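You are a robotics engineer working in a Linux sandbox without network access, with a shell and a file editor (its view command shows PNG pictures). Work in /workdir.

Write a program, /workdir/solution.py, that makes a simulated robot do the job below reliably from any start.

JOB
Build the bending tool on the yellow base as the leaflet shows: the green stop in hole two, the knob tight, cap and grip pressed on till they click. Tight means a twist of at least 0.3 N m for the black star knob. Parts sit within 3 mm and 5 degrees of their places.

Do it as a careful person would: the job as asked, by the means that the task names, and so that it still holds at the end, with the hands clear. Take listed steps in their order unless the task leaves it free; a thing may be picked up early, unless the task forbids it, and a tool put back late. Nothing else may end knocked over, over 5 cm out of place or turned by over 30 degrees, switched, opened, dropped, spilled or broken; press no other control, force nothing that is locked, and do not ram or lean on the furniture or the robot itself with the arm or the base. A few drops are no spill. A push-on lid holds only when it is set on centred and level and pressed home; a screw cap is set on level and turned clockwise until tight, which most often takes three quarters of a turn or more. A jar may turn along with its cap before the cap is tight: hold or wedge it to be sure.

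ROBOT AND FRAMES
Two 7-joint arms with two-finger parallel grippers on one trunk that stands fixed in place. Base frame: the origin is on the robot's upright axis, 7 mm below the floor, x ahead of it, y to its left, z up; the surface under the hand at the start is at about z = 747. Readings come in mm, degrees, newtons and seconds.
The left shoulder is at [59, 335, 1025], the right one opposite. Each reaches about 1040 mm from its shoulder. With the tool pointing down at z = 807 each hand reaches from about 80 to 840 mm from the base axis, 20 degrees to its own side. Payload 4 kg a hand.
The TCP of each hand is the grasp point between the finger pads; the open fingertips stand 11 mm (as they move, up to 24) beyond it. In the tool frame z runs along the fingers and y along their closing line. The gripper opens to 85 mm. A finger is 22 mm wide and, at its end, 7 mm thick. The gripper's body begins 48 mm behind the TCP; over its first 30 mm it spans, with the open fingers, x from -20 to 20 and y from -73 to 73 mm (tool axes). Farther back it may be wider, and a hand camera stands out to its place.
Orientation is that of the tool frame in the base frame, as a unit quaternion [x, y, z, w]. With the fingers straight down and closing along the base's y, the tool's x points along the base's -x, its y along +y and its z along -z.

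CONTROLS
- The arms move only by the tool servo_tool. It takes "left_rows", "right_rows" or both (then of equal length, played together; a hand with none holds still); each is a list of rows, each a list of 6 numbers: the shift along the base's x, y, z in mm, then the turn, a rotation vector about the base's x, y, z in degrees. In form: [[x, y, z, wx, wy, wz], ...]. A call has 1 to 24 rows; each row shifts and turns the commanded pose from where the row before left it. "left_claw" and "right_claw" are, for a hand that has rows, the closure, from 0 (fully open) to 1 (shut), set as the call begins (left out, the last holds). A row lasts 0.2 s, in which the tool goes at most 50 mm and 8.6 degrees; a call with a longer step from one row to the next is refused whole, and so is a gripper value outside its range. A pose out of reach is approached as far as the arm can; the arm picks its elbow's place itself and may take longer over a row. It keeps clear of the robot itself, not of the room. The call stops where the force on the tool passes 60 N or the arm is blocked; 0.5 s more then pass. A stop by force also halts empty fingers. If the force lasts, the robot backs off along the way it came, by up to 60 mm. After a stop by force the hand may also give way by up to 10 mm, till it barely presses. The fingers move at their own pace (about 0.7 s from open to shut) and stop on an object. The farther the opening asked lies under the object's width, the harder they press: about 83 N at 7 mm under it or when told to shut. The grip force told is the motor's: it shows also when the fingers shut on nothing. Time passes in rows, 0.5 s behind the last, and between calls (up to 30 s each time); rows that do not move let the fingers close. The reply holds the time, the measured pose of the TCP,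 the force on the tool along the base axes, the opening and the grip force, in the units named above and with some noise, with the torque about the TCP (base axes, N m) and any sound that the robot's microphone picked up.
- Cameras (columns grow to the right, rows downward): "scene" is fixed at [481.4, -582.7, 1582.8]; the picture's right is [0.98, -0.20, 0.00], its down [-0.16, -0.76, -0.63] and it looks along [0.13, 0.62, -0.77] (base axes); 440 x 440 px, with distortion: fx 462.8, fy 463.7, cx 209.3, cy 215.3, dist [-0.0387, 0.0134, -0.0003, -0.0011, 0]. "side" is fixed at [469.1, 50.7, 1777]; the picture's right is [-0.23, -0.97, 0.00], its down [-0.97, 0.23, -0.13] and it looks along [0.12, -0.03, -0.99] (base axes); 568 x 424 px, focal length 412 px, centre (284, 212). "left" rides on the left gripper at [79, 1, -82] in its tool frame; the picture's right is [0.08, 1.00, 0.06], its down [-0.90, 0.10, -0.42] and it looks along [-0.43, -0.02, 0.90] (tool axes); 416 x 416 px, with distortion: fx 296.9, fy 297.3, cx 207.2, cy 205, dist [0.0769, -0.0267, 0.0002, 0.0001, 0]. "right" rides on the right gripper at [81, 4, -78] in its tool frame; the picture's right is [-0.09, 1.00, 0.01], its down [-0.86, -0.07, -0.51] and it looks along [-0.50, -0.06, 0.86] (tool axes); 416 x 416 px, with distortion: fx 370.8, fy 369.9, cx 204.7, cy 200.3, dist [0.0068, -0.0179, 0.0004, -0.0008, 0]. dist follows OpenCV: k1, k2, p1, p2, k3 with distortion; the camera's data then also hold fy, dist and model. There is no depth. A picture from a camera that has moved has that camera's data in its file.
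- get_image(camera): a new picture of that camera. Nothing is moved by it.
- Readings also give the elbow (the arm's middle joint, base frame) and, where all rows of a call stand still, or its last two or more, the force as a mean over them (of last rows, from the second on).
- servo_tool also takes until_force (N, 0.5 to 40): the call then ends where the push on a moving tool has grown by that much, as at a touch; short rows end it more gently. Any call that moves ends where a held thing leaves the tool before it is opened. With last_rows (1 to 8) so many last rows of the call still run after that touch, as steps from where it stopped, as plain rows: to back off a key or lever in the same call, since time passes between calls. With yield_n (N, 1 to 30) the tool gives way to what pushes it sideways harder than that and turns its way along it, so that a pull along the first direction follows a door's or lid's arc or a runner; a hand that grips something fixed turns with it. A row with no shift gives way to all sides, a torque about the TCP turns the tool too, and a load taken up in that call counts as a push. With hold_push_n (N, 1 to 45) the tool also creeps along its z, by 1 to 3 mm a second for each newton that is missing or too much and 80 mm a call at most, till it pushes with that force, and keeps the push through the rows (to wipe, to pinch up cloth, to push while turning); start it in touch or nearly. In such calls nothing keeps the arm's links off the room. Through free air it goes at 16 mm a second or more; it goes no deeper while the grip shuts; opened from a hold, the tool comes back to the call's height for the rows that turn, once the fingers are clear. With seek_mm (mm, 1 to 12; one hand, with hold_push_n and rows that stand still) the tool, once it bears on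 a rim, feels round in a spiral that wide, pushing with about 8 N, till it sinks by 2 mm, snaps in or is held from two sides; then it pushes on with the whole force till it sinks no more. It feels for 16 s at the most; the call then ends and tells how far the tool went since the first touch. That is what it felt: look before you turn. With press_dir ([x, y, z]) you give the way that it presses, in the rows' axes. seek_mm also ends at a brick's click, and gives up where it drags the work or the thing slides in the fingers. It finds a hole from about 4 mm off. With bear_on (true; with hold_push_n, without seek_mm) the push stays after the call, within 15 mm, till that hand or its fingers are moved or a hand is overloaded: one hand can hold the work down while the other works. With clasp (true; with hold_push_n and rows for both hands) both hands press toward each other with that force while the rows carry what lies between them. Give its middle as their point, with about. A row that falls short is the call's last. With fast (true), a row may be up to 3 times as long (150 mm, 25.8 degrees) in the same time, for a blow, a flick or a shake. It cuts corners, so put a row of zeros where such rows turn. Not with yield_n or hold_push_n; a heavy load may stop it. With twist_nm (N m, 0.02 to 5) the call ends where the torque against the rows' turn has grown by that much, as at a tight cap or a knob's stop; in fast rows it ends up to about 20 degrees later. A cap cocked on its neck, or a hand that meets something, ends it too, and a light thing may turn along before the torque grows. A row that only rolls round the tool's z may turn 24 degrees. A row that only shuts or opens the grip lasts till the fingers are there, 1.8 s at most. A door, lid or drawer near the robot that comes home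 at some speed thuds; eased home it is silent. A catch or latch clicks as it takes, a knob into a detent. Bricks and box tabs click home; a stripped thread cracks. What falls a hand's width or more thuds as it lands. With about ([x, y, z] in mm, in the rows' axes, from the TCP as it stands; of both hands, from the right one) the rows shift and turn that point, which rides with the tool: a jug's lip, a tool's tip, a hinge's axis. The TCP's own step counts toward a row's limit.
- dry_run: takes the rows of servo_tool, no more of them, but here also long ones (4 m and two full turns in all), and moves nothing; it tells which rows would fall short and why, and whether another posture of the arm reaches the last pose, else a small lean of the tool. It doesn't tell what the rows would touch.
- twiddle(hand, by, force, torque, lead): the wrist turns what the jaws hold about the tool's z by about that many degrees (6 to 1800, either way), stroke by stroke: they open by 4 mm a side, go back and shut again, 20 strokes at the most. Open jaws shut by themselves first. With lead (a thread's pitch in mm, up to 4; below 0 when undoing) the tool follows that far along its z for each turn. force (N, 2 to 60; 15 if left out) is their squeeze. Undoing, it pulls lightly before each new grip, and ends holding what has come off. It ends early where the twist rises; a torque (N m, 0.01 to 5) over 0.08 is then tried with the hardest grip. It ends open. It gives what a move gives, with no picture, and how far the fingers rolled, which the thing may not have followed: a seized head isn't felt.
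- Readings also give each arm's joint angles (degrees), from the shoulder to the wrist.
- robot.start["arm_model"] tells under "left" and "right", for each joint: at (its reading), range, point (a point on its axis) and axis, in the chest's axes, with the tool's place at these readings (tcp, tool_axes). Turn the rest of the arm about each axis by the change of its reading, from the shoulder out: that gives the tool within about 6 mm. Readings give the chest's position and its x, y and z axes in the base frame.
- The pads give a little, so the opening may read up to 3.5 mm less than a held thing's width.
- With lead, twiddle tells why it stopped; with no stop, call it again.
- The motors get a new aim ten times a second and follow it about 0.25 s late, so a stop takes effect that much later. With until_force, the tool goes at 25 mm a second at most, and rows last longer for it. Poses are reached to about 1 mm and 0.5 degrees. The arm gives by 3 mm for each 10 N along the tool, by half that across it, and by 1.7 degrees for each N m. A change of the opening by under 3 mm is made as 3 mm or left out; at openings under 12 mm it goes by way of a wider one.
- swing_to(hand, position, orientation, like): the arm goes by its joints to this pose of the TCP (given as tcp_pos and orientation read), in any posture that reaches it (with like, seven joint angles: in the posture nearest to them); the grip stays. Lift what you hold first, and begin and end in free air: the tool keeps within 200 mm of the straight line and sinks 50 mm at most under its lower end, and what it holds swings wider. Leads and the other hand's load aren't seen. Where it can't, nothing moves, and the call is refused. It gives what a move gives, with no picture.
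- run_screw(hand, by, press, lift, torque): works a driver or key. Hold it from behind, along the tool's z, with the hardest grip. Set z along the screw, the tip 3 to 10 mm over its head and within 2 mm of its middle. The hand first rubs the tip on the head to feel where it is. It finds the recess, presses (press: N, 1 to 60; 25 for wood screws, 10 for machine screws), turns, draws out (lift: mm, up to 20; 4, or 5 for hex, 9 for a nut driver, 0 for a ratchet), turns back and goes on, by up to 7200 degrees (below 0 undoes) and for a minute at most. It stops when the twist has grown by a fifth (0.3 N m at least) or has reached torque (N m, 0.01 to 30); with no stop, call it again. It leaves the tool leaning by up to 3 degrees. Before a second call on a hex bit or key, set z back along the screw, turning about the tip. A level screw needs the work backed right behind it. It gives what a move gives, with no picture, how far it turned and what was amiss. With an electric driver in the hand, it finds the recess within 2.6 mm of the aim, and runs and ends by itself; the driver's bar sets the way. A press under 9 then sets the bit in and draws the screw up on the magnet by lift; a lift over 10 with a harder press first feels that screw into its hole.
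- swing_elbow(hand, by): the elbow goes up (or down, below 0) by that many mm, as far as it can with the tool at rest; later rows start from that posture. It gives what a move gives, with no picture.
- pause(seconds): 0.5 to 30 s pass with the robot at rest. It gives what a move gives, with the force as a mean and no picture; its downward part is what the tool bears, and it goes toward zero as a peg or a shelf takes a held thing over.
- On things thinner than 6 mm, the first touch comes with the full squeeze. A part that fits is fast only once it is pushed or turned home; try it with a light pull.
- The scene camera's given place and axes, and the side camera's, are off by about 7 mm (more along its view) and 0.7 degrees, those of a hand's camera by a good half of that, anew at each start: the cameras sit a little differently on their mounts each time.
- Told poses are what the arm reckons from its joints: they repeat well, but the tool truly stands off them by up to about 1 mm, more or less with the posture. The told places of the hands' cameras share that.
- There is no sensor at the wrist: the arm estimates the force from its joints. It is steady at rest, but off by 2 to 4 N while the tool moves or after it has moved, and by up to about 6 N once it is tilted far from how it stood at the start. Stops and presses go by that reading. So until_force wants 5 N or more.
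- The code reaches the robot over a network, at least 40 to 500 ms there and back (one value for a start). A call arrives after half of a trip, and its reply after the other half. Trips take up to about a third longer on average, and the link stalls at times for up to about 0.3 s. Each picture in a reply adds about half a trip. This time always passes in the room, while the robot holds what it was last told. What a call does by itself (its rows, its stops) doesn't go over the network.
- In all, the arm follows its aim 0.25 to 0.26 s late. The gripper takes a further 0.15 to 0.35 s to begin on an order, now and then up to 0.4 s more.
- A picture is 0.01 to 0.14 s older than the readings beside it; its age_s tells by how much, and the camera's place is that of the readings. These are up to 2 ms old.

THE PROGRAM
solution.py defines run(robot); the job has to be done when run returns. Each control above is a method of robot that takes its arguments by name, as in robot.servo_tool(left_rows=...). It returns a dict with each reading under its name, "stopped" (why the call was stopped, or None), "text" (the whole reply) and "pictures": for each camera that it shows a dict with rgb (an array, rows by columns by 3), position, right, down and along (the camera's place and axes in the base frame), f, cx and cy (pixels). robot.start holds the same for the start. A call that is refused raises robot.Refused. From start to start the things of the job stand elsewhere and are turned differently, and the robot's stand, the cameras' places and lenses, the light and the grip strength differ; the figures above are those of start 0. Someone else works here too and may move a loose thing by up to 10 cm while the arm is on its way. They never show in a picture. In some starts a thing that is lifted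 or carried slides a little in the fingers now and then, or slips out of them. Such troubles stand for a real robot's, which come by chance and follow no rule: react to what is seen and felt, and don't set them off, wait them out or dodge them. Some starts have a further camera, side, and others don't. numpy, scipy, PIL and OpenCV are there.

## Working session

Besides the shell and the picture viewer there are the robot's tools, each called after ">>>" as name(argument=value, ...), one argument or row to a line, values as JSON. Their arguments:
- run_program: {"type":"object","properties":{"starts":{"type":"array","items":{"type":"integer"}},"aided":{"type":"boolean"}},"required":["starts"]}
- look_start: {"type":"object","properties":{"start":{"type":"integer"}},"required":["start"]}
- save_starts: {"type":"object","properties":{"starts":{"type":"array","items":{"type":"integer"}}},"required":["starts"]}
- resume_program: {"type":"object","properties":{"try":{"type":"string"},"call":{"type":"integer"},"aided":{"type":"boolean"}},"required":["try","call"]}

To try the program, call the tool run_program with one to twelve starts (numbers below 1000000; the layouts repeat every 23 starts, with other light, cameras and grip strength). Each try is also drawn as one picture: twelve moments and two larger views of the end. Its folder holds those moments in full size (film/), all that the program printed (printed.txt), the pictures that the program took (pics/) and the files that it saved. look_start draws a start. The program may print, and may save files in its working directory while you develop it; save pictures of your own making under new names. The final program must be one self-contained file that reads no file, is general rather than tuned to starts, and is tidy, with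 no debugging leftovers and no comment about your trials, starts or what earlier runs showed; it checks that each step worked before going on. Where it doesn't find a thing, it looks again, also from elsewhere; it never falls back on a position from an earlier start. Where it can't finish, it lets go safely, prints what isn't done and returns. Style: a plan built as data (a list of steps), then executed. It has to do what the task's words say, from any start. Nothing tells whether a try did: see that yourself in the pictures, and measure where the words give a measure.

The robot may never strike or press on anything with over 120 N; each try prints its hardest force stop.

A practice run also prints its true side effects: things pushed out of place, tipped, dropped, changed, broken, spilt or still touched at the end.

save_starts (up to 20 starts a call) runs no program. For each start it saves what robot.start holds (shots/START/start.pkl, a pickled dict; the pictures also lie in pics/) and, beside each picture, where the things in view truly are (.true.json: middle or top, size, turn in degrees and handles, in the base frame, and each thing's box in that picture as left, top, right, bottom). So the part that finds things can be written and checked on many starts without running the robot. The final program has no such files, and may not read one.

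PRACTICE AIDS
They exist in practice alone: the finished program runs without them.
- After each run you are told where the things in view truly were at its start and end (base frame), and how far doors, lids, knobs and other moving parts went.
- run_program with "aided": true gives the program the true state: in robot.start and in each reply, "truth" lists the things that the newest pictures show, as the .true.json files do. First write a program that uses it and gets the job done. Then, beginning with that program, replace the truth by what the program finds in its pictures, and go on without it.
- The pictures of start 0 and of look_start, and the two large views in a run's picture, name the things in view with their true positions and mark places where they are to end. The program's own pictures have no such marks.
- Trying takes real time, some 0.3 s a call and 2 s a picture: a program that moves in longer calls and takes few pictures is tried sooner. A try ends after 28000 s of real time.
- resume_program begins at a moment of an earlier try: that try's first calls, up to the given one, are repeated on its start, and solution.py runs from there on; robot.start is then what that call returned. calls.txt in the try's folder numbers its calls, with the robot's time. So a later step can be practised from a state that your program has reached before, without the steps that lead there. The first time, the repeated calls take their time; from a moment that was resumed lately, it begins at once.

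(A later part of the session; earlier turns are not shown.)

>>> run_program(
  starts=[4,5,6,7,8,14],
  aided=true,
)

```text
start 4: the program ran to its end; ended at 1475 s after 815 calls; force stops 0; side effects: none; picture: runs/032_start4/film.png
truly, at the start (base frame, mm): bar stop middle [695.0, 55.0, 772.0], turned -77.0 degrees; thrust ring middle [697.0, 426.0, 746.0], turned 64.0 degrees; bending lever middle [803.0, 174.0, 772.0], turned -80.0 degrees; forming die middle [532.0, -113.0, 751.0], turned 87.0 degrees; thick washer middle [541.0, 383.0, 750.0], turned 109.0 degrees; roller pin middle [596.0, 501.0, 762.0], turned 180.0 degrees; steel roller middle [496.0, 120.0, 749.0], turned 4.0 degrees; black star knob middle [510.0, 286.0, 751.0], turned -35.0 degrees; pin cap middle [645.0, -146.0, 746.0], turned 131.0 degrees; lever grip middle [556.0, 80.0, 752.0], turned 109.0 degrees; pin holder middle [624.0, 390.0, 747.0], turned -85.0 degrees; plain baluster middle [621.0, -289.0, 830.0], turned -73.0 degrees; twisted baluster middle [676.0, -271.0, 830.0], turned -73.0 degrees; plain baluster middle [732.0, -254.0, 830.0], turned -73.0 degrees; bar stand middle [676.0, -271.0, 754.0], turned -73.0 degrees
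truly, at the end (base frame, mm): bar stop middle [619.0, 224.0, 777.0], turned -173.0 degrees; thrust ring middle [634.0, 175.0, 762.0], turned 7.0 degrees; bending lever middle [644.0, 96.0, 794.0], turned -83.0 degrees; forming die middle [634.0, 174.0, 798.0], turned -147.0 degrees; thick washer middle [635.0, 175.0, 813.0], turned 134.0 degrees; roller pin middle [640.0, 125.0, 795.0], turned 150.0 degrees; steel roller middle [640.0, 125.0, 799.0], turned 16.0 degrees; black star knob middle [634.0, 174.0, 827.0], turned 104.0 degrees; pin cap middle [640.0, 125.0, 816.0], turned 173.0 degrees; lever grip middle [654.0, 9.0, 818.0], turned -96.0 degrees; head rail middle [664.0, -556.0, 757.0], turned -82.0 degrees; rail rest middle [664.0, -556.0, 746.0], turned -82.0 degrees; plain baluster middle [621.0, -289.0, 830.0], turned -73.0 degrees; pin holder middle [624.0, 390.0, 747.0], turned -85.0 degrees; twisted baluster middle [676.0, -271.0, 830.0], turned -73.0 degrees
The bending tool is built.

start 5: the program ran to its end; ended at 1734 s after 832 calls; force stops 0; side effects: none; picture: runs/032_start5/film.png
truly, at the start (base frame, mm): bar stop middle [696.0, 325.0, 775.0], turned 94.0 degrees; thrust ring middle [625.0, 279.0, 752.0], turned -127.0 degrees; bending lever middle [831.0, -26.0, 776.0], turned -81.0 degrees; forming die middle [646.0, -104.0, 752.0], turned 116.0 degrees; thick washer middle [445.0, 248.0, 751.0], turned 110.0 degrees; roller pin middle [492.0, 19.0, 764.0], turned -28.0 degrees; steel roller middle [720.0, 173.0, 750.0], turned -117.0 degrees; black star knob middle [736.0, -91.0, 752.0], turned -80.0 degrees; pin cap middle [688.0, -212.0, 747.0], turned -148.0 degrees; lever grip middle [465.0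, -149.0, 753.0], turned 63.0 degrees; pin holder middle [535.0, 264.0, 748.0], turned -80.0 degrees; plain baluster middle [719.0, -365.0, 830.0], turned -101.0 degrees
truly, at the end (base frame, mm): bar stop middle [631.0, 88.0, 781.0], turned -22.0 degrees; thrust ring middle [647.0, 33.0, 764.0], turned 156.0 degrees; bending lever middle [657.0, -53.0, 799.0], turned -84.0 degrees; forming die middle [647.0, 33.0, 804.0], turned -172.0 degrees; thick washer middle [647.0, 34.0, 820.0], turned 127.0 degrees; steel roller middle [653.0, -21.0, 805.0], turned -149.0 degrees; black star knob middle [647.0, 33.0, 835.0], turned -140.0 degrees; pin cap middle [653.0, -21.0, 823.0], turned -118.0 degrees; lever grip middle [667.0, -148.0, 826.0], turned 97.0 degrees; head rail middle [610.0, -604.0, 757.0], turned -61.0 degrees; rail rest middle [610.0, -604.0, 747.0], turned -61.0 degrees; plain baluster middle [719.0, -365.0, 830.0], turned -101.0 degrees; pin holder middle [535.0, 264.0, 748.0], turned -80.0 degrees
the die is no longer where it was
the lever does not sit on its seat
The bending tool is built.

start 6: the program ran to its end; ended at 1837 s after 962 calls; force stops 0; side effects: none; picture: runs/032_start6/film.png
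truly, at the start (base frame, mm): bar stop middle [590.0, -99.0, 772.0], turned -142.0 degrees; thrust ring middle [679.0, 322.0, 746.0], turned -75.0 degrees; bending lever middle [787.0, -15.0, 771.0], turned -86.0 degrees; forming die middle [511.0, 70.0, 751.0], turned 150.0 degrees; thick washer middle [558.0, 202.0, 750.0], turned 134.0 degrees; roller pin middle [621.0, 233.0, 765.0], turned 29.0 degrees; steel roller middle [645.0, -291.0, 749.0], turned -66.0 degrees; black star knob middle [674.0, -129.0, 751.0], turned -162.0 degrees; pin cap middle [799.0, 330.0, 746.0], turned 80.0 degrees; lever grip middle [411.0, -36.0, 752.0], turned 47.0 degrees; plain baluster middle [661.0, -397.0, 831.0], turned -62.0 degrees; pin holder middle [607.0, 269.0, 748.0], turned -36.0 degrees; twisted baluster middle [712.0, -370.0, 831.0], turned -62.0 degrees
truly, at the end (base frame, mm): bar stop middle [614.0, 91.0, 777.0], turned 161.0 degrees; thrust ring middle [628.0, 41.0, 762.0], turned -107.0 degrees; bending lever middle [634.0, -38.0, 794.0], turned -86.0 degrees; forming die middle [627.0, 41.0, 798.0], turned 168.0 degrees; thick washer middle [628.0, 41.0, 813.0], turned 64.0 degrees; roller pin middle [631.0, -8.0, 795.0], turned -101.0 degrees; steel roller middle [631.0, -9.0, 800.0], turned -52.0 degrees; black star knob middle [628.0, 41.0, 827.0], turned -23.0 degrees; pin cap middle [631.0, -9.0, 816.0], turned -10.0 degrees; lever grip middle [640.0, -125.0, 818.0], turned -162.0 degrees; head rail middle [553.0, -634.0, 757.0], turned -103.0 degrees; rail rest middle [553.0, -634.0, 746.0], turned -103.0 degrees; plain baluster middle [661.0, -397.0, 831.0], turned -62.0 degrees; twisted baluster middle [712.0, -370.0, 831.0], turned -62.0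 degrees
the lever does not sit on its seat
The bending tool is built.

start 7: the simulator could not run this start; take another

start 8: the program ran to its end; ended at 1703 s after 824 calls; force stops 0; side effects: none; picture: runs/032_start8/film.png
truly, at the start (base frame, mm): bar stop middle [499.0, 19.0, 775.0], turned 80.0 degrees; thrust ring middle [785.0, 79.0, 754.0], turned -29.0 degrees; bending lever middle [768.0, -162.0, 776.0], turned -102.0 degrees; forming die middle [755.0, 183.0, 754.0], turned -55.0 degrees; thick washer middle [623.0, 74.0, 753.0], turned 89.0 degrees; roller pin middle [853.0, 182.0, 765.0], turned -150.0 degrees; steel roller middle [529.0, 227.0, 752.0], turned 174.0 degrees; black star knob middle [709.0, -408.0, 754.0], turned 86.0 degrees; pin cap middle [547.0, -238.0, 750.0], turned -157.0 degrees; lever grip middle [669.0, -268.0, 755.0], turned 45.0 degrees; pin holder middle [704.0, 77.0, 751.0], turned -88.0 degrees; plain baluster middle [590.0, -478.0, 834.0], turned -103.0 degrees
truly, at the end (base frame, mm): bar stop middle [669.0, -71.0, 780.0], turned 114.0 degrees; thrust ring middle [673.0, -122.0, 765.0], turned -35.0 degrees; bending lever middle [667.0, -199.0, 797.0], turned -95.0 degrees; forming die middle [673.0, -122.0, 801.0], turned -37.0 degrees; thick washer middle [673.0, -122.0, 815.0], turned 76.0 degrees; roller pin middle [669.0, -170.0, 798.0], turned 142.0 degrees; steel roller middle [669.0, -170.0, 802.0], turned -142.0 degrees; black star knob middle [673.0, -122.0, 829.0], turned -37.0 degrees; pin cap middle [669.0, -171.0, 818.0], turned -169.0 degrees; lever grip middle [659.0, -284.0, 820.0], turned 88.0 degrees; plain baluster middle [590.0, -478.0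, 834.0], turned -103.0 degrees; twisted baluster middle [646.0, -491.0, 834.0], turned -103.0 degrees; plain baluster middle [703.0, -504.0, 834.0], turned -103.0 degrees; bar stand middle [646.0, -491.0, 758.0], turned -103.0 degrees; rail rest middle [535.0, -777.0, 750.0], turned -95.0 degrees
The bending tool is built.

start 14: the program ran to its end; ended at 1620 s after 895 calls; force stops 0; side effects: none; picture: runs/032_start14/film.png
truly, at the start (base frame, mm): bar stop middle [471.0, 226.0, 767.0], turned 102.0 degrees; thrust ring middle [762.0, 174.0, 744.0], turned -95.0 degrees; bending lever middle [757.0, -77.0, 768.0], turned -96.0 degrees; forming die middle [465.0, 9.0, 744.0], turned 159.0 degrees; thick washer middle [578.0, 163.0, 743.0], turned -87.0 degrees; roller pin middle [727.0, 98.0, 756.0], turned -129.0 degrees; steel roller middle [471.0, -162.0, 742.0], turned 28.0 degrees; black star knob middle [647.0, 289.0, 744.0], turned -179.0 degrees; pin cap middle [415.0, -255.0, 739.0], turned -22.0 degrees; lever grip middle [667.0, -182.0, 745.0], turned -76.0 degrees; plain baluster middle [580.0, -399.0, 823.0], turned -104.0 degrees; twisted baluster middle [636.0, -413.0, 823.0], turned -104.0 degrees; pin holder middle [670.0, 168.0, 741.0], turned -87.0 degrees; plain baluster middle [693.0, -427.0, 823.0], turned -104.0 degrees; bar stand middle [636.0, -413.0, 747.0], turned -104.0 degrees
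truly, at the end (base frame, mm): bar stop middle [616.0, 17.0, 773.0], turned -1.0 degrees; thrust ring middle [625.0, -40.0, 757.0], turned 151.0 degrees; bending lever middle [622.0, -127.0, 792.0], turned -91.0 degrees; forming die middle [624.0, -40.0, 797.0], turned 119.0 degrees; thick washer middle [625.0, -39.0, 813.0], turned -43.0 degrees; roller pin middle [623.0, -94.0, 793.0], turned 150.0 degrees; steel roller middle [623.0, -94.0, 798.0], turned 14.0 degrees; black star knob middle [624.0, -40.0, 828.0], turned -176.0 degrees; pin cap middle [623.0, -95.0, 816.0], turned -21.0 degrees; lever grip middle [620.0, -223.0, 819.0], turned -94.0 degrees; plain baluster middle [580.0, -399.0, 823.0], turned -104.0 degrees; twisted baluster middle [636.0, -413.0, 823.0], turned -104.0 degrees; head rail middle [502.0, -729.0, 750.0], turned -136.0 degrees; rail rest middle [502.0, -728.0, 739.0], turned -136.0 degrees; plain baluster middle [693.0, -427.0, 823.0], turned -104.0 degrees; bar stand middle [636.0, -413.0, 747.0], turned -104.0 degrees
the right hand was stopped (stopped in row 13 (right hand): the held thing left the tool; the commanded pose is now the measured one)
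the lever does not sit on its seat
the die is no longer where it was
The bending tool is built.
```

```bash
cd /workdir; ls runs/032_start7 2>&1 | head; for s in 4 5 6 8 14; do echo "# $s"; awk '/step 1 lever/{p=1} /step 2/{p=0} p' runs/032_start$s/log.txt | grep -E 'poke|heel|inspect|HEAVY|SETB|!!|fit lever' | sed -E 's/ +/ /g; s/\[ /[/g; s/ \]/]/g; s/^\[([0-9]+) [0-9]+s\]/\1/' | cut -c1-110 ; grep -A8 'fit lever' runs/032_start$s/log.txt | grep hold | head -2 | awk '{print "W",$8}' | tr '\n' ' '; echo; done
```

```text
log.txt
pics
printed.txt
solution.py
# 4
219 fit lever left cost 1.62 pick yaw 100 slant 15 [423. 50. 12. 19. 144.] place [635. 174. 766.] yaw 97 slant
245 poke 0 21.60 [-0.31 -0.32 21.6] [-1.7 0.6 0.3]
255 inspect lever [-0.35 0.71 22.76] 0.08 0.66 0.76 err [-0.2 0. 0.1] tilt 1
260 heel 22.76 -1.41 [0.63 0.33 -23.27] [-1. -0.1 1.1] left -83.12 16.00
269 inspect lever [-0.93 0.47 -0.63] -0.01 0.68 0.74 err [-0.2 -0.2 -1.3] tilt 1
W -4.00 W -2.30 
# 5
145 SETBACK the die is no longer where it was 
229 fit lever right cost 0.56 pick yaw 101 slant 15 [475. 46. 6. 27. 53.] place [647. 33. 768.] yaw 96 slant 1
253 poke 0 29.86 [0.55 -2.31 29.86] [0. -2.7 -4.7]
262 inspect lever [0.36 0.83 48.4] 1.44 0.65 0.75 err [-0.1 -0.2 -0.] tilt 13
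262 SETBACK the lever does not sit on its seat 
289 fit lever right cost 0.64 pick yaw 98 slant 23 [642. 33. 9. 61. 86.] place [647. 33. 768.] yaw 96 slant 10
314 poke 0 23.45 [0.19 -0.14 23.45] [0. 0.2 -4.9]
323 inspect lever [-0.2 0.26 0.62] -0.09 0.62 0.74 err [0.6 0.1 -0.7] tilt 1
W -5.70 W -5.90 
# 6
208 HEAVY 0 [-4.46 -1.77 6.65] [0.1 0.8 -11.1]
231 fit lever right cost 0.24 pick yaw 101 slant 15 [620. 32. 6. 46. 45.] place [627. 41. 766.] yaw 95 slant 1
255 poke 0 28.86 [0.45 -2.51 28.86] [1.8 -3. -8.5]
264 inspect lever [-0.53 1.15 43.15] 0.12 0.60 0.72 err [-0.8 0.8 -0.7] tilt 12
264 SETBACK the lever does not sit on its seat 
289 fit lever right cost 0.30 pick yaw 95 slant 22 [619. 36. 8. 55. 81.] place [627. 41. 766.] yaw 95 slant 10
314 poke 0 22.66 [0.06 -0.61 22.66] [0.5 -1.6 -7.]
323 inspect lever [-0.56 0.95 23.67] 0.02 0.64 0.66 err [-0.4 1.2 -1.1] tilt 1
329 heel 23.67 -1.06 [0.32 -0.06 -24.33] [-1.8 2.8 5.] left -84.88 16.00
338 inspect lever [0.97 0.02 0.48] -1.04 0.61 0.73 err [0.3 0.2 -0.1] tilt 1
W -10.00 W -12.20 
# 8
221 fit lever right cost 0.08 pick yaw 80 slant 5 [571. 39. 18. 47. 19.] place [673. -121. 769.] yaw 85 slant 
249 poke 0 -1.11 [-0.16 -0.57 -1.11] [-0.4 0. 0.6]
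258 inspect lever [-0.53 0.61 -0.51] -0.21 0.67 0.70 err [0.1 0.5 -0.6] tilt 1
W -5.70 W -2.60 
# 14
157 !! stopped stopped in row 13 (right hand): the held thing left the tool; the commanded pose is now the mea
157 !! heard thud, thud
157 SETBACK the right hand was stopped (stopped in row 13 (right hand): the held thing left the tool; the comm
221 fit lever right cost 0.10 pick yaw 101 slant 5 [586. 36. 16. 48. 33.] place [625. -40. 761.] yaw 89 slant 
245 poke 0 29.55 [-0.46 -1.27 29.55] [-3.1 -3.2 -3.]
254 inspect lever [-0.11 0.84 49.52] 0.18 0.65 0.69 err [1. 0.3 1.] tilt 13
254 SETBACK the lever does not sit on its seat 
258 fit lever right cost 0.12 pick yaw 89 slant 13 [587. 41. 3. 53. 72.] place [625. -40. 761.] yaw 89 slant 0
283 poke 0 -1.71 [0.31 -0.26 -1.71] [-1.8 -1.1 -3.1]
292 inspect lever [-0.24 0.7 0.53] -0.03 0.71 0.65 err [0.7 0.5 -0.4] tilt 1
W -5.10 W -5.30 
```

```bash
cd /workdir && tail -4 runs/032_start7/log.txt | cut -c1-200; cat runs/032_start7/printed.txt; ls -la --time-style=full-iso runs/032_start*/log.txt | cut -c30-; W=220 ./lg 032_start14 135 200 'track|parked'
```

```text
[4670 6355s]    parked right [-39.8  18.  -10.6  82.5   3.2  79.8  -0.9]
[4675 6366s]    track 45 [-0.46  0.06  0.  ] 0.00 0.50 err [-0.1 -0.2 -0.1] tilt 0
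[4678 6369s]    track 15 [ 0.02  0.02 -0.  ] 0.00 0.56 err [-0.1 -0.2 -0.1] tilt 0
[4682 6374s]    shut -0.20 28.90 29.11 33.7 [ 0.3   0.25 -0.  ] 0.58 err [ 0.2  0.  -0.1] tilt 0
the lever does not sit on its seat
the knob did not get tight
the knob did not get tight
the right hand was stopped (stopped in row 2 (right hand): the held thing left the tool; the commanded pose is now the measured one)
the right hand was stopped (stopped in row 4 (right hand): the held thing left the tool; the commanded pose is now the measured one)
4 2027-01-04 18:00:46.815721714 +0000 runs/032_start14/log.txt
1 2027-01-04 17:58:24.465902139 +0000 runs/032_start4/log.txt
2 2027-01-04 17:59:35.667071815 +0000 runs/032_start5/log.txt
5 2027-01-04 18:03:05.365877036 +0000 runs/032_start6/log.txt
9 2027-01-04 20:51:36.013484971 +0000 runs/032_start7/log.txt
5 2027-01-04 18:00:23.400142470 +0000 runs/032_start8/log.txt
139 locate grip [658.14 -146.5 744.46] [-0.25 -0.05 -0.9] 0.80 [0.79] err [0.4 -0.9 -0.5] tilt 90
139 aside grip inf right cost 2.76 pick yaw 104 slant 12 [632. 29. 31. 63. 67.] place [558. -248. 745.] yaw -0 slant 12 [539. 39. 15. 56. -22.]
152 shut -0.42 26.40 27.14 9.1 [-0.35 -0.26 0.] 0.59 err [0.1 -0.8 0.2] tilt 90
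156 hold -0.04 -0.02 0.58 26.40 0.90 err [-1.3 0.1 0.3] tilt 90
157 !! stopped stopped in row 13 (right hand): the held thing left the tool [537.3, -242.2, 862.1] [-0.4, 1.1, -0.7] [-0.21, -0.03, 0.1] [-9.4, 47.4, -35.8, 80.4, 24.4, 71.6, -21.1]
157 !! heard thud, thud
157 SETBACK the right hand was stopped (stopped in row 13 (right hand): the held thing left the tool) 
161 == step 1 lever
175 found grip [412.56 -298.9 745.31] 90.00 0.66 err [0.2 -0.2 0.3] tilt 90
186 locate lever [766.54 9.06 736.32] [-0.26 -0.16 0.45] 0.71 [0.78] err [0.2 -0.2 0.4] tilt 0
186 aside lever 3.91 right cost 2.40 pick yaw -6 slant 24 [588. 35. 44. 35. -55.] place [363. 263. 733.] yaw 8 slant 24 [427. 47. 81. 30. -123.]
198 shut 0.64 12.30 12.53 38.9 [0.21 0.21 0.] 0.50 err [0.8 0.6 0.4] tilt 0
```

```bash
cd /workdir && grep -nE '== step|SETB|stroke|inspect knob' runs/032_start7/log.txt | sed -E 's/ +/ /g' | cut -c1-130; awk '/stroke/{p=1} p' runs/032_start7/log.txt | grep -E 'twist|shut' | sed -E 's/ +/ /g; s/\[ /[/g; s/ \]/]/g; s/^\[([0-9]+) [0-9]+s\]/\1/' | head -60 | cut -c1-70
```

```text
5:[88 132s] == step 0 ring
21:[138 241s] == step 1 lever
50:[271 491s] SETBACK the lever does not sit on its seat 
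53:[276 504s] == step 1 lever
70:[339 619s] == step 2 die
87:[391 704s] == step 3 washer
101:[433 774s] == step 4 knob
115:[478 847s] inspect knob [0.15 0. 8.15] 0.66 0.63 0.66 err [-0.1 -0.4 -0.7] tilt 0
116:[478 847s] stroke right 180 117.39 0.00
265:[1503 2233s] SETBACK the knob did not get tight 
267:[1507 2243s] == step 4 knob
268:[1514 2257s] inspect knob [ 0.41 -0.04 -0.34] 15.60 0.62 0.68 err [ 0.2 -0.5 -1.2] tilt 0
269:[1514 2257s] stroke right 180 132.34 0.00
562:[3607 4891s] SETBACK the knob did not get tight 
565:[3612 4905s] == step 4 knob
566:[3619 4918s] inspect knob [ 0.52 -0.18 -0.2 ] 5.20 0.58 0.68 err [ 0.3 -0.6 -1.1] tilt 0
567:[3619 4918s] stroke right 180 121.93 0.00
668:[4346 5814s] inspect knob [-0.44 0.89 1.17] 3.82 0.63 0.63 err [-0.7 0.4 0.3] tilt 0
669:[4346 5814s] == step 5 pin
677:[4375 5861s] SETBACK the right hand was stopped (stopped in row 2 (right hand): the held thing left the tool; the commanded po
679:[4379 5870s] == step 5 pin
697:[4444 5977s] == step 6 roller
706:[4476 6027s] SETBACK the right hand was stopped (stopped in row 4 (right hand): the held thing left the tool; the commanded po
708:[4480 6036s] == step 6 roller
726:[4545 6149s] == step 7 cap
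748:[4604 6234s] == step 8 grip
771:[4662 6339s] == step 9 stop
494 shut [0.79 -1.16 -0.17] 39.40 [2.1 0.9 -0.6]
499 shut [0.29 0.14 -0.07] 39.40 [-1.6 -0.1 -0.9]
504 shut [0.09 -0.06 -1.07] 39.40 [0. -0.5 -1.4]
509 shut [0.29 0.14 -1.57] 39.40 [-1.7 -1.9 0.]
514 shut [-0.01 0.14 -2.57] 39.40 [-1.6 -1.1 -0.5]
519 shut [0.29 0.14 -3.17] 39.40 [-1.3 1.2 -0.6]
524 shut [-0.01 0.14 -4.27] 39.40 [-0.8 -0.6 -0.4]
529 shut [-0.01 -0.06 -4.57] 39.40 [1.1 -1.2 0.6]
534 shut [-0.41 0.84 -5.27] 39.40 [0.1 0.7 2.3]
539 shut [0.19 0.04 -6.37] 39.40 [-0.5 -1.2 -1.4]
544 shut [-0.01 0.54 -7.97] 39.40 [-1.2 0.8 -0.2]
552 twist 39.57 -0.05 [0.8 -1.1 -0.7] 39.40 [-0.5 -1.2 0.5]
559 twist 36.07 0.20 [0.7 -1.1 -0.7] 39.40 [2.1 0.2 -0.3]
566 twist 32.29 0.27 [0.7 -1.1 -0.9] 39.80 [-0.1 -0.7 -1.5]
573 twist 28.70 0.36 [0.7 -1.2 -1.2] 39.80 [1.9 -0.3 -0.4]
580 twist 24.61 0.33 [0.8 -1.2 -1.2] 40.20 [-2. -1. -2.5]
587 twist 20.84 0.27 [1.1 -1.7 -1.2] 41.00 [0.6 -0.9 0.2]
594 twist 16.77 0.32 [0.5 -1.2 -0.9] 41.30 [-2.3 -1.1 -0.4]
601 twist 12.62 0.42 [0.4 -1.2 -1.] 42.10 [-0.8 -0.8 0.4]
608 twist 8.67 0.26 [0.3 -1. -1.3] 42.50 [0.8 1.8 0.9]
615 twist 4.78 0.10 [0.6 -1.6 -0.7] 43.30 [0. -1.7 0.2]
622 twist 0.31 0.06 [0. -0.6 0.1] 43.30 [0. 4.4 -0.2]
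626 shut [-0.11 0.84 -7.47] 43.30 [-0.2 -1.7 3.9]
634 twist 138.55 0.10 [0.4 -0.3 -0.9] 41.30 [-0.8 -0.5 -0.3]
641 twist 135.11 0.12 [0.6 -0.4 -1.] 42.10 [-1.6 -1.1 -1.1]
649 twist 79.76 0.24 [0.2 -1.1 -0.6] 40.60 [-0.4 -0.1 -0.4]
656 twist 76.07 0.39 [0.1 -1.1 -0.8] 41.70 [0.3 1.3 -0.7]
663 twist 72.03 0.39 [0.1 -1. -1.] 42.50 [-1. 0.3 0.]
670 twist 67.79 0.29 [0.3 -0.9 -0.8] 42.90 [-3.5 -0.3 -1.]
677 twist 63.89 0.05 [0.8 -0.9 -1.2] 43.30 [1.4 -2. -0.5]
684 twist 59.42 0.02 [0.2 -1. -0.7] 43.30 [-3.4 0.6 -2.1]
692 twist 20.68 0.14 [0.8 -1.4 -0.2] 40.20 [4.2 1.5 -0.5]
699 twist 17.34 0.24 [0.3 -0.8 -0.7] 41.00 [1.7 4.3 -1.]
706 twist 13.49 0.29 [0.7 -1.8 -0.7] 41.70 [3.2 1.5 -0.8]
713 twist 9.44 0.44 [0.3 -1. -1.2] 42.10 [1.3 1.4 0.1]
720 twist 5.64 0.26 [0.7 -1.8 -0.6] 42.90 [2.9 3.2 -0.5]
727 twist 1.08 0.20 [0.9 -2.5 -1.2] 43.30 [6.5 1.4 0.1]
734 twist -3.15 0.11 [0.4 -1.4 -1.] 43.70 [2.8 1.4 -0.2]
741 twist -7.12 -0.07 [0.3 -1.1 -1.] 43.30 [4.9 3.1 0.1]
745 shut [-0.11 0.54 -7.27] 42.90 [-2.6 -1.2 -0.8]
753 twist 178.57 -0.11 [0.3 -0.3 -0.7] 43.30 [0.2 -0.9 -1.5]
760 twist 175.26 -0.26 [0.1 0. 0.1] 43.70 [-0.3 2.8 -1.8]
768 twist 140.34 0.26 [0.1 -2.1 0.3] 40.20 [-0.2 -2.6 1.7]
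775 twist 137.72 0.27 [-0.1 -2.1 -0.2] 41.30 [1.7 -1.3 0.]
782 twist 133.71 0.12 [0.2 -1.8 -0.5] 41.70 [-0.3 3.3 -0.2]
789 twist 129.42 0.27 [-0.4 -2.8 -0.7] 42.50 [-2.1 -1.9 1.2]
796 twist 125.10 0.10 [-0.6 -2.4 -0.9] 42.90 [-0.8 1.6 -0.1]
803 twist 121.09 0.22 [-0.8 -2.4 -0.6] 42.90 [-2.2 -2.1 -0.3]
810 twist 116.93 0.15 [0.1 -1.6 -0.2] 43.30 [1.5 1.8 1.]
817 twist 113.24 0.22 [-0.1 -1.6 0.1] 43.30 [-0.3 0.3 0.2]
824 twist 109.19 -0.04 [-0.1 -1.5 0.4] 43.30 [0.4 0. -0.2]
831 twist 104.77 -0.26 [-0.1 -1.4 0.5] 42.90 [2.7 1.5 0.1]
839 twist 80.86 0.53 [-1.1 -1.5 0.3] 39.80 [0.6 -0.3 2.3]
846 twist 78.30 0.46 [-1.6 -1. -0.1] 40.60 [0.3 -0.4 -0.1]
853 twist 74.27 0.36 [-2. -0.9 -0.4] 41.70 [-1.3 0.2 0.1]
860 twist 70.13 0.33 [-2. -1. -0.6] 42.50 [-0.6 -0.2 -0.2]
867 twist 66.11 0.15 [-2.1 -0.8 -0.8] 42.90 [-0.3 2.1 -0.3]
874 twist 61.87 -0.09 [-1.1 -0.7 -0.4] 43.30 [-0.2 -0.4 -0.7]
882 twist 55.79 -0.11 [-0.9 -0.4 -0.5] 43.30 [0.5 -0.3 -0.6]
889 twist 52.69 -0.32 [-1. -0.4 -0.8] 43.30 [1.5 0.5 -1.]
```

```bash
cd /workdir && wc -l src/*.py && cat build.sh
```

```text
   88 src/a_geom.py
  100 src/b_shape.py
   44 src/c_parts.py
  171 src/d_view.py
   85 src/e_fit.py
  181 src/f_arm.py
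  204 src/g_find.py
  228 src/h_plan.py
  630 src/i_job.py
 1731 total
#!/bin/sh
# build.sh [extra.py]: concatenates the sources (and an optional development tail) into solution.py
cd /workdir && cat src/*.py $1 > solution.py && python -m py_compile solution.py
```

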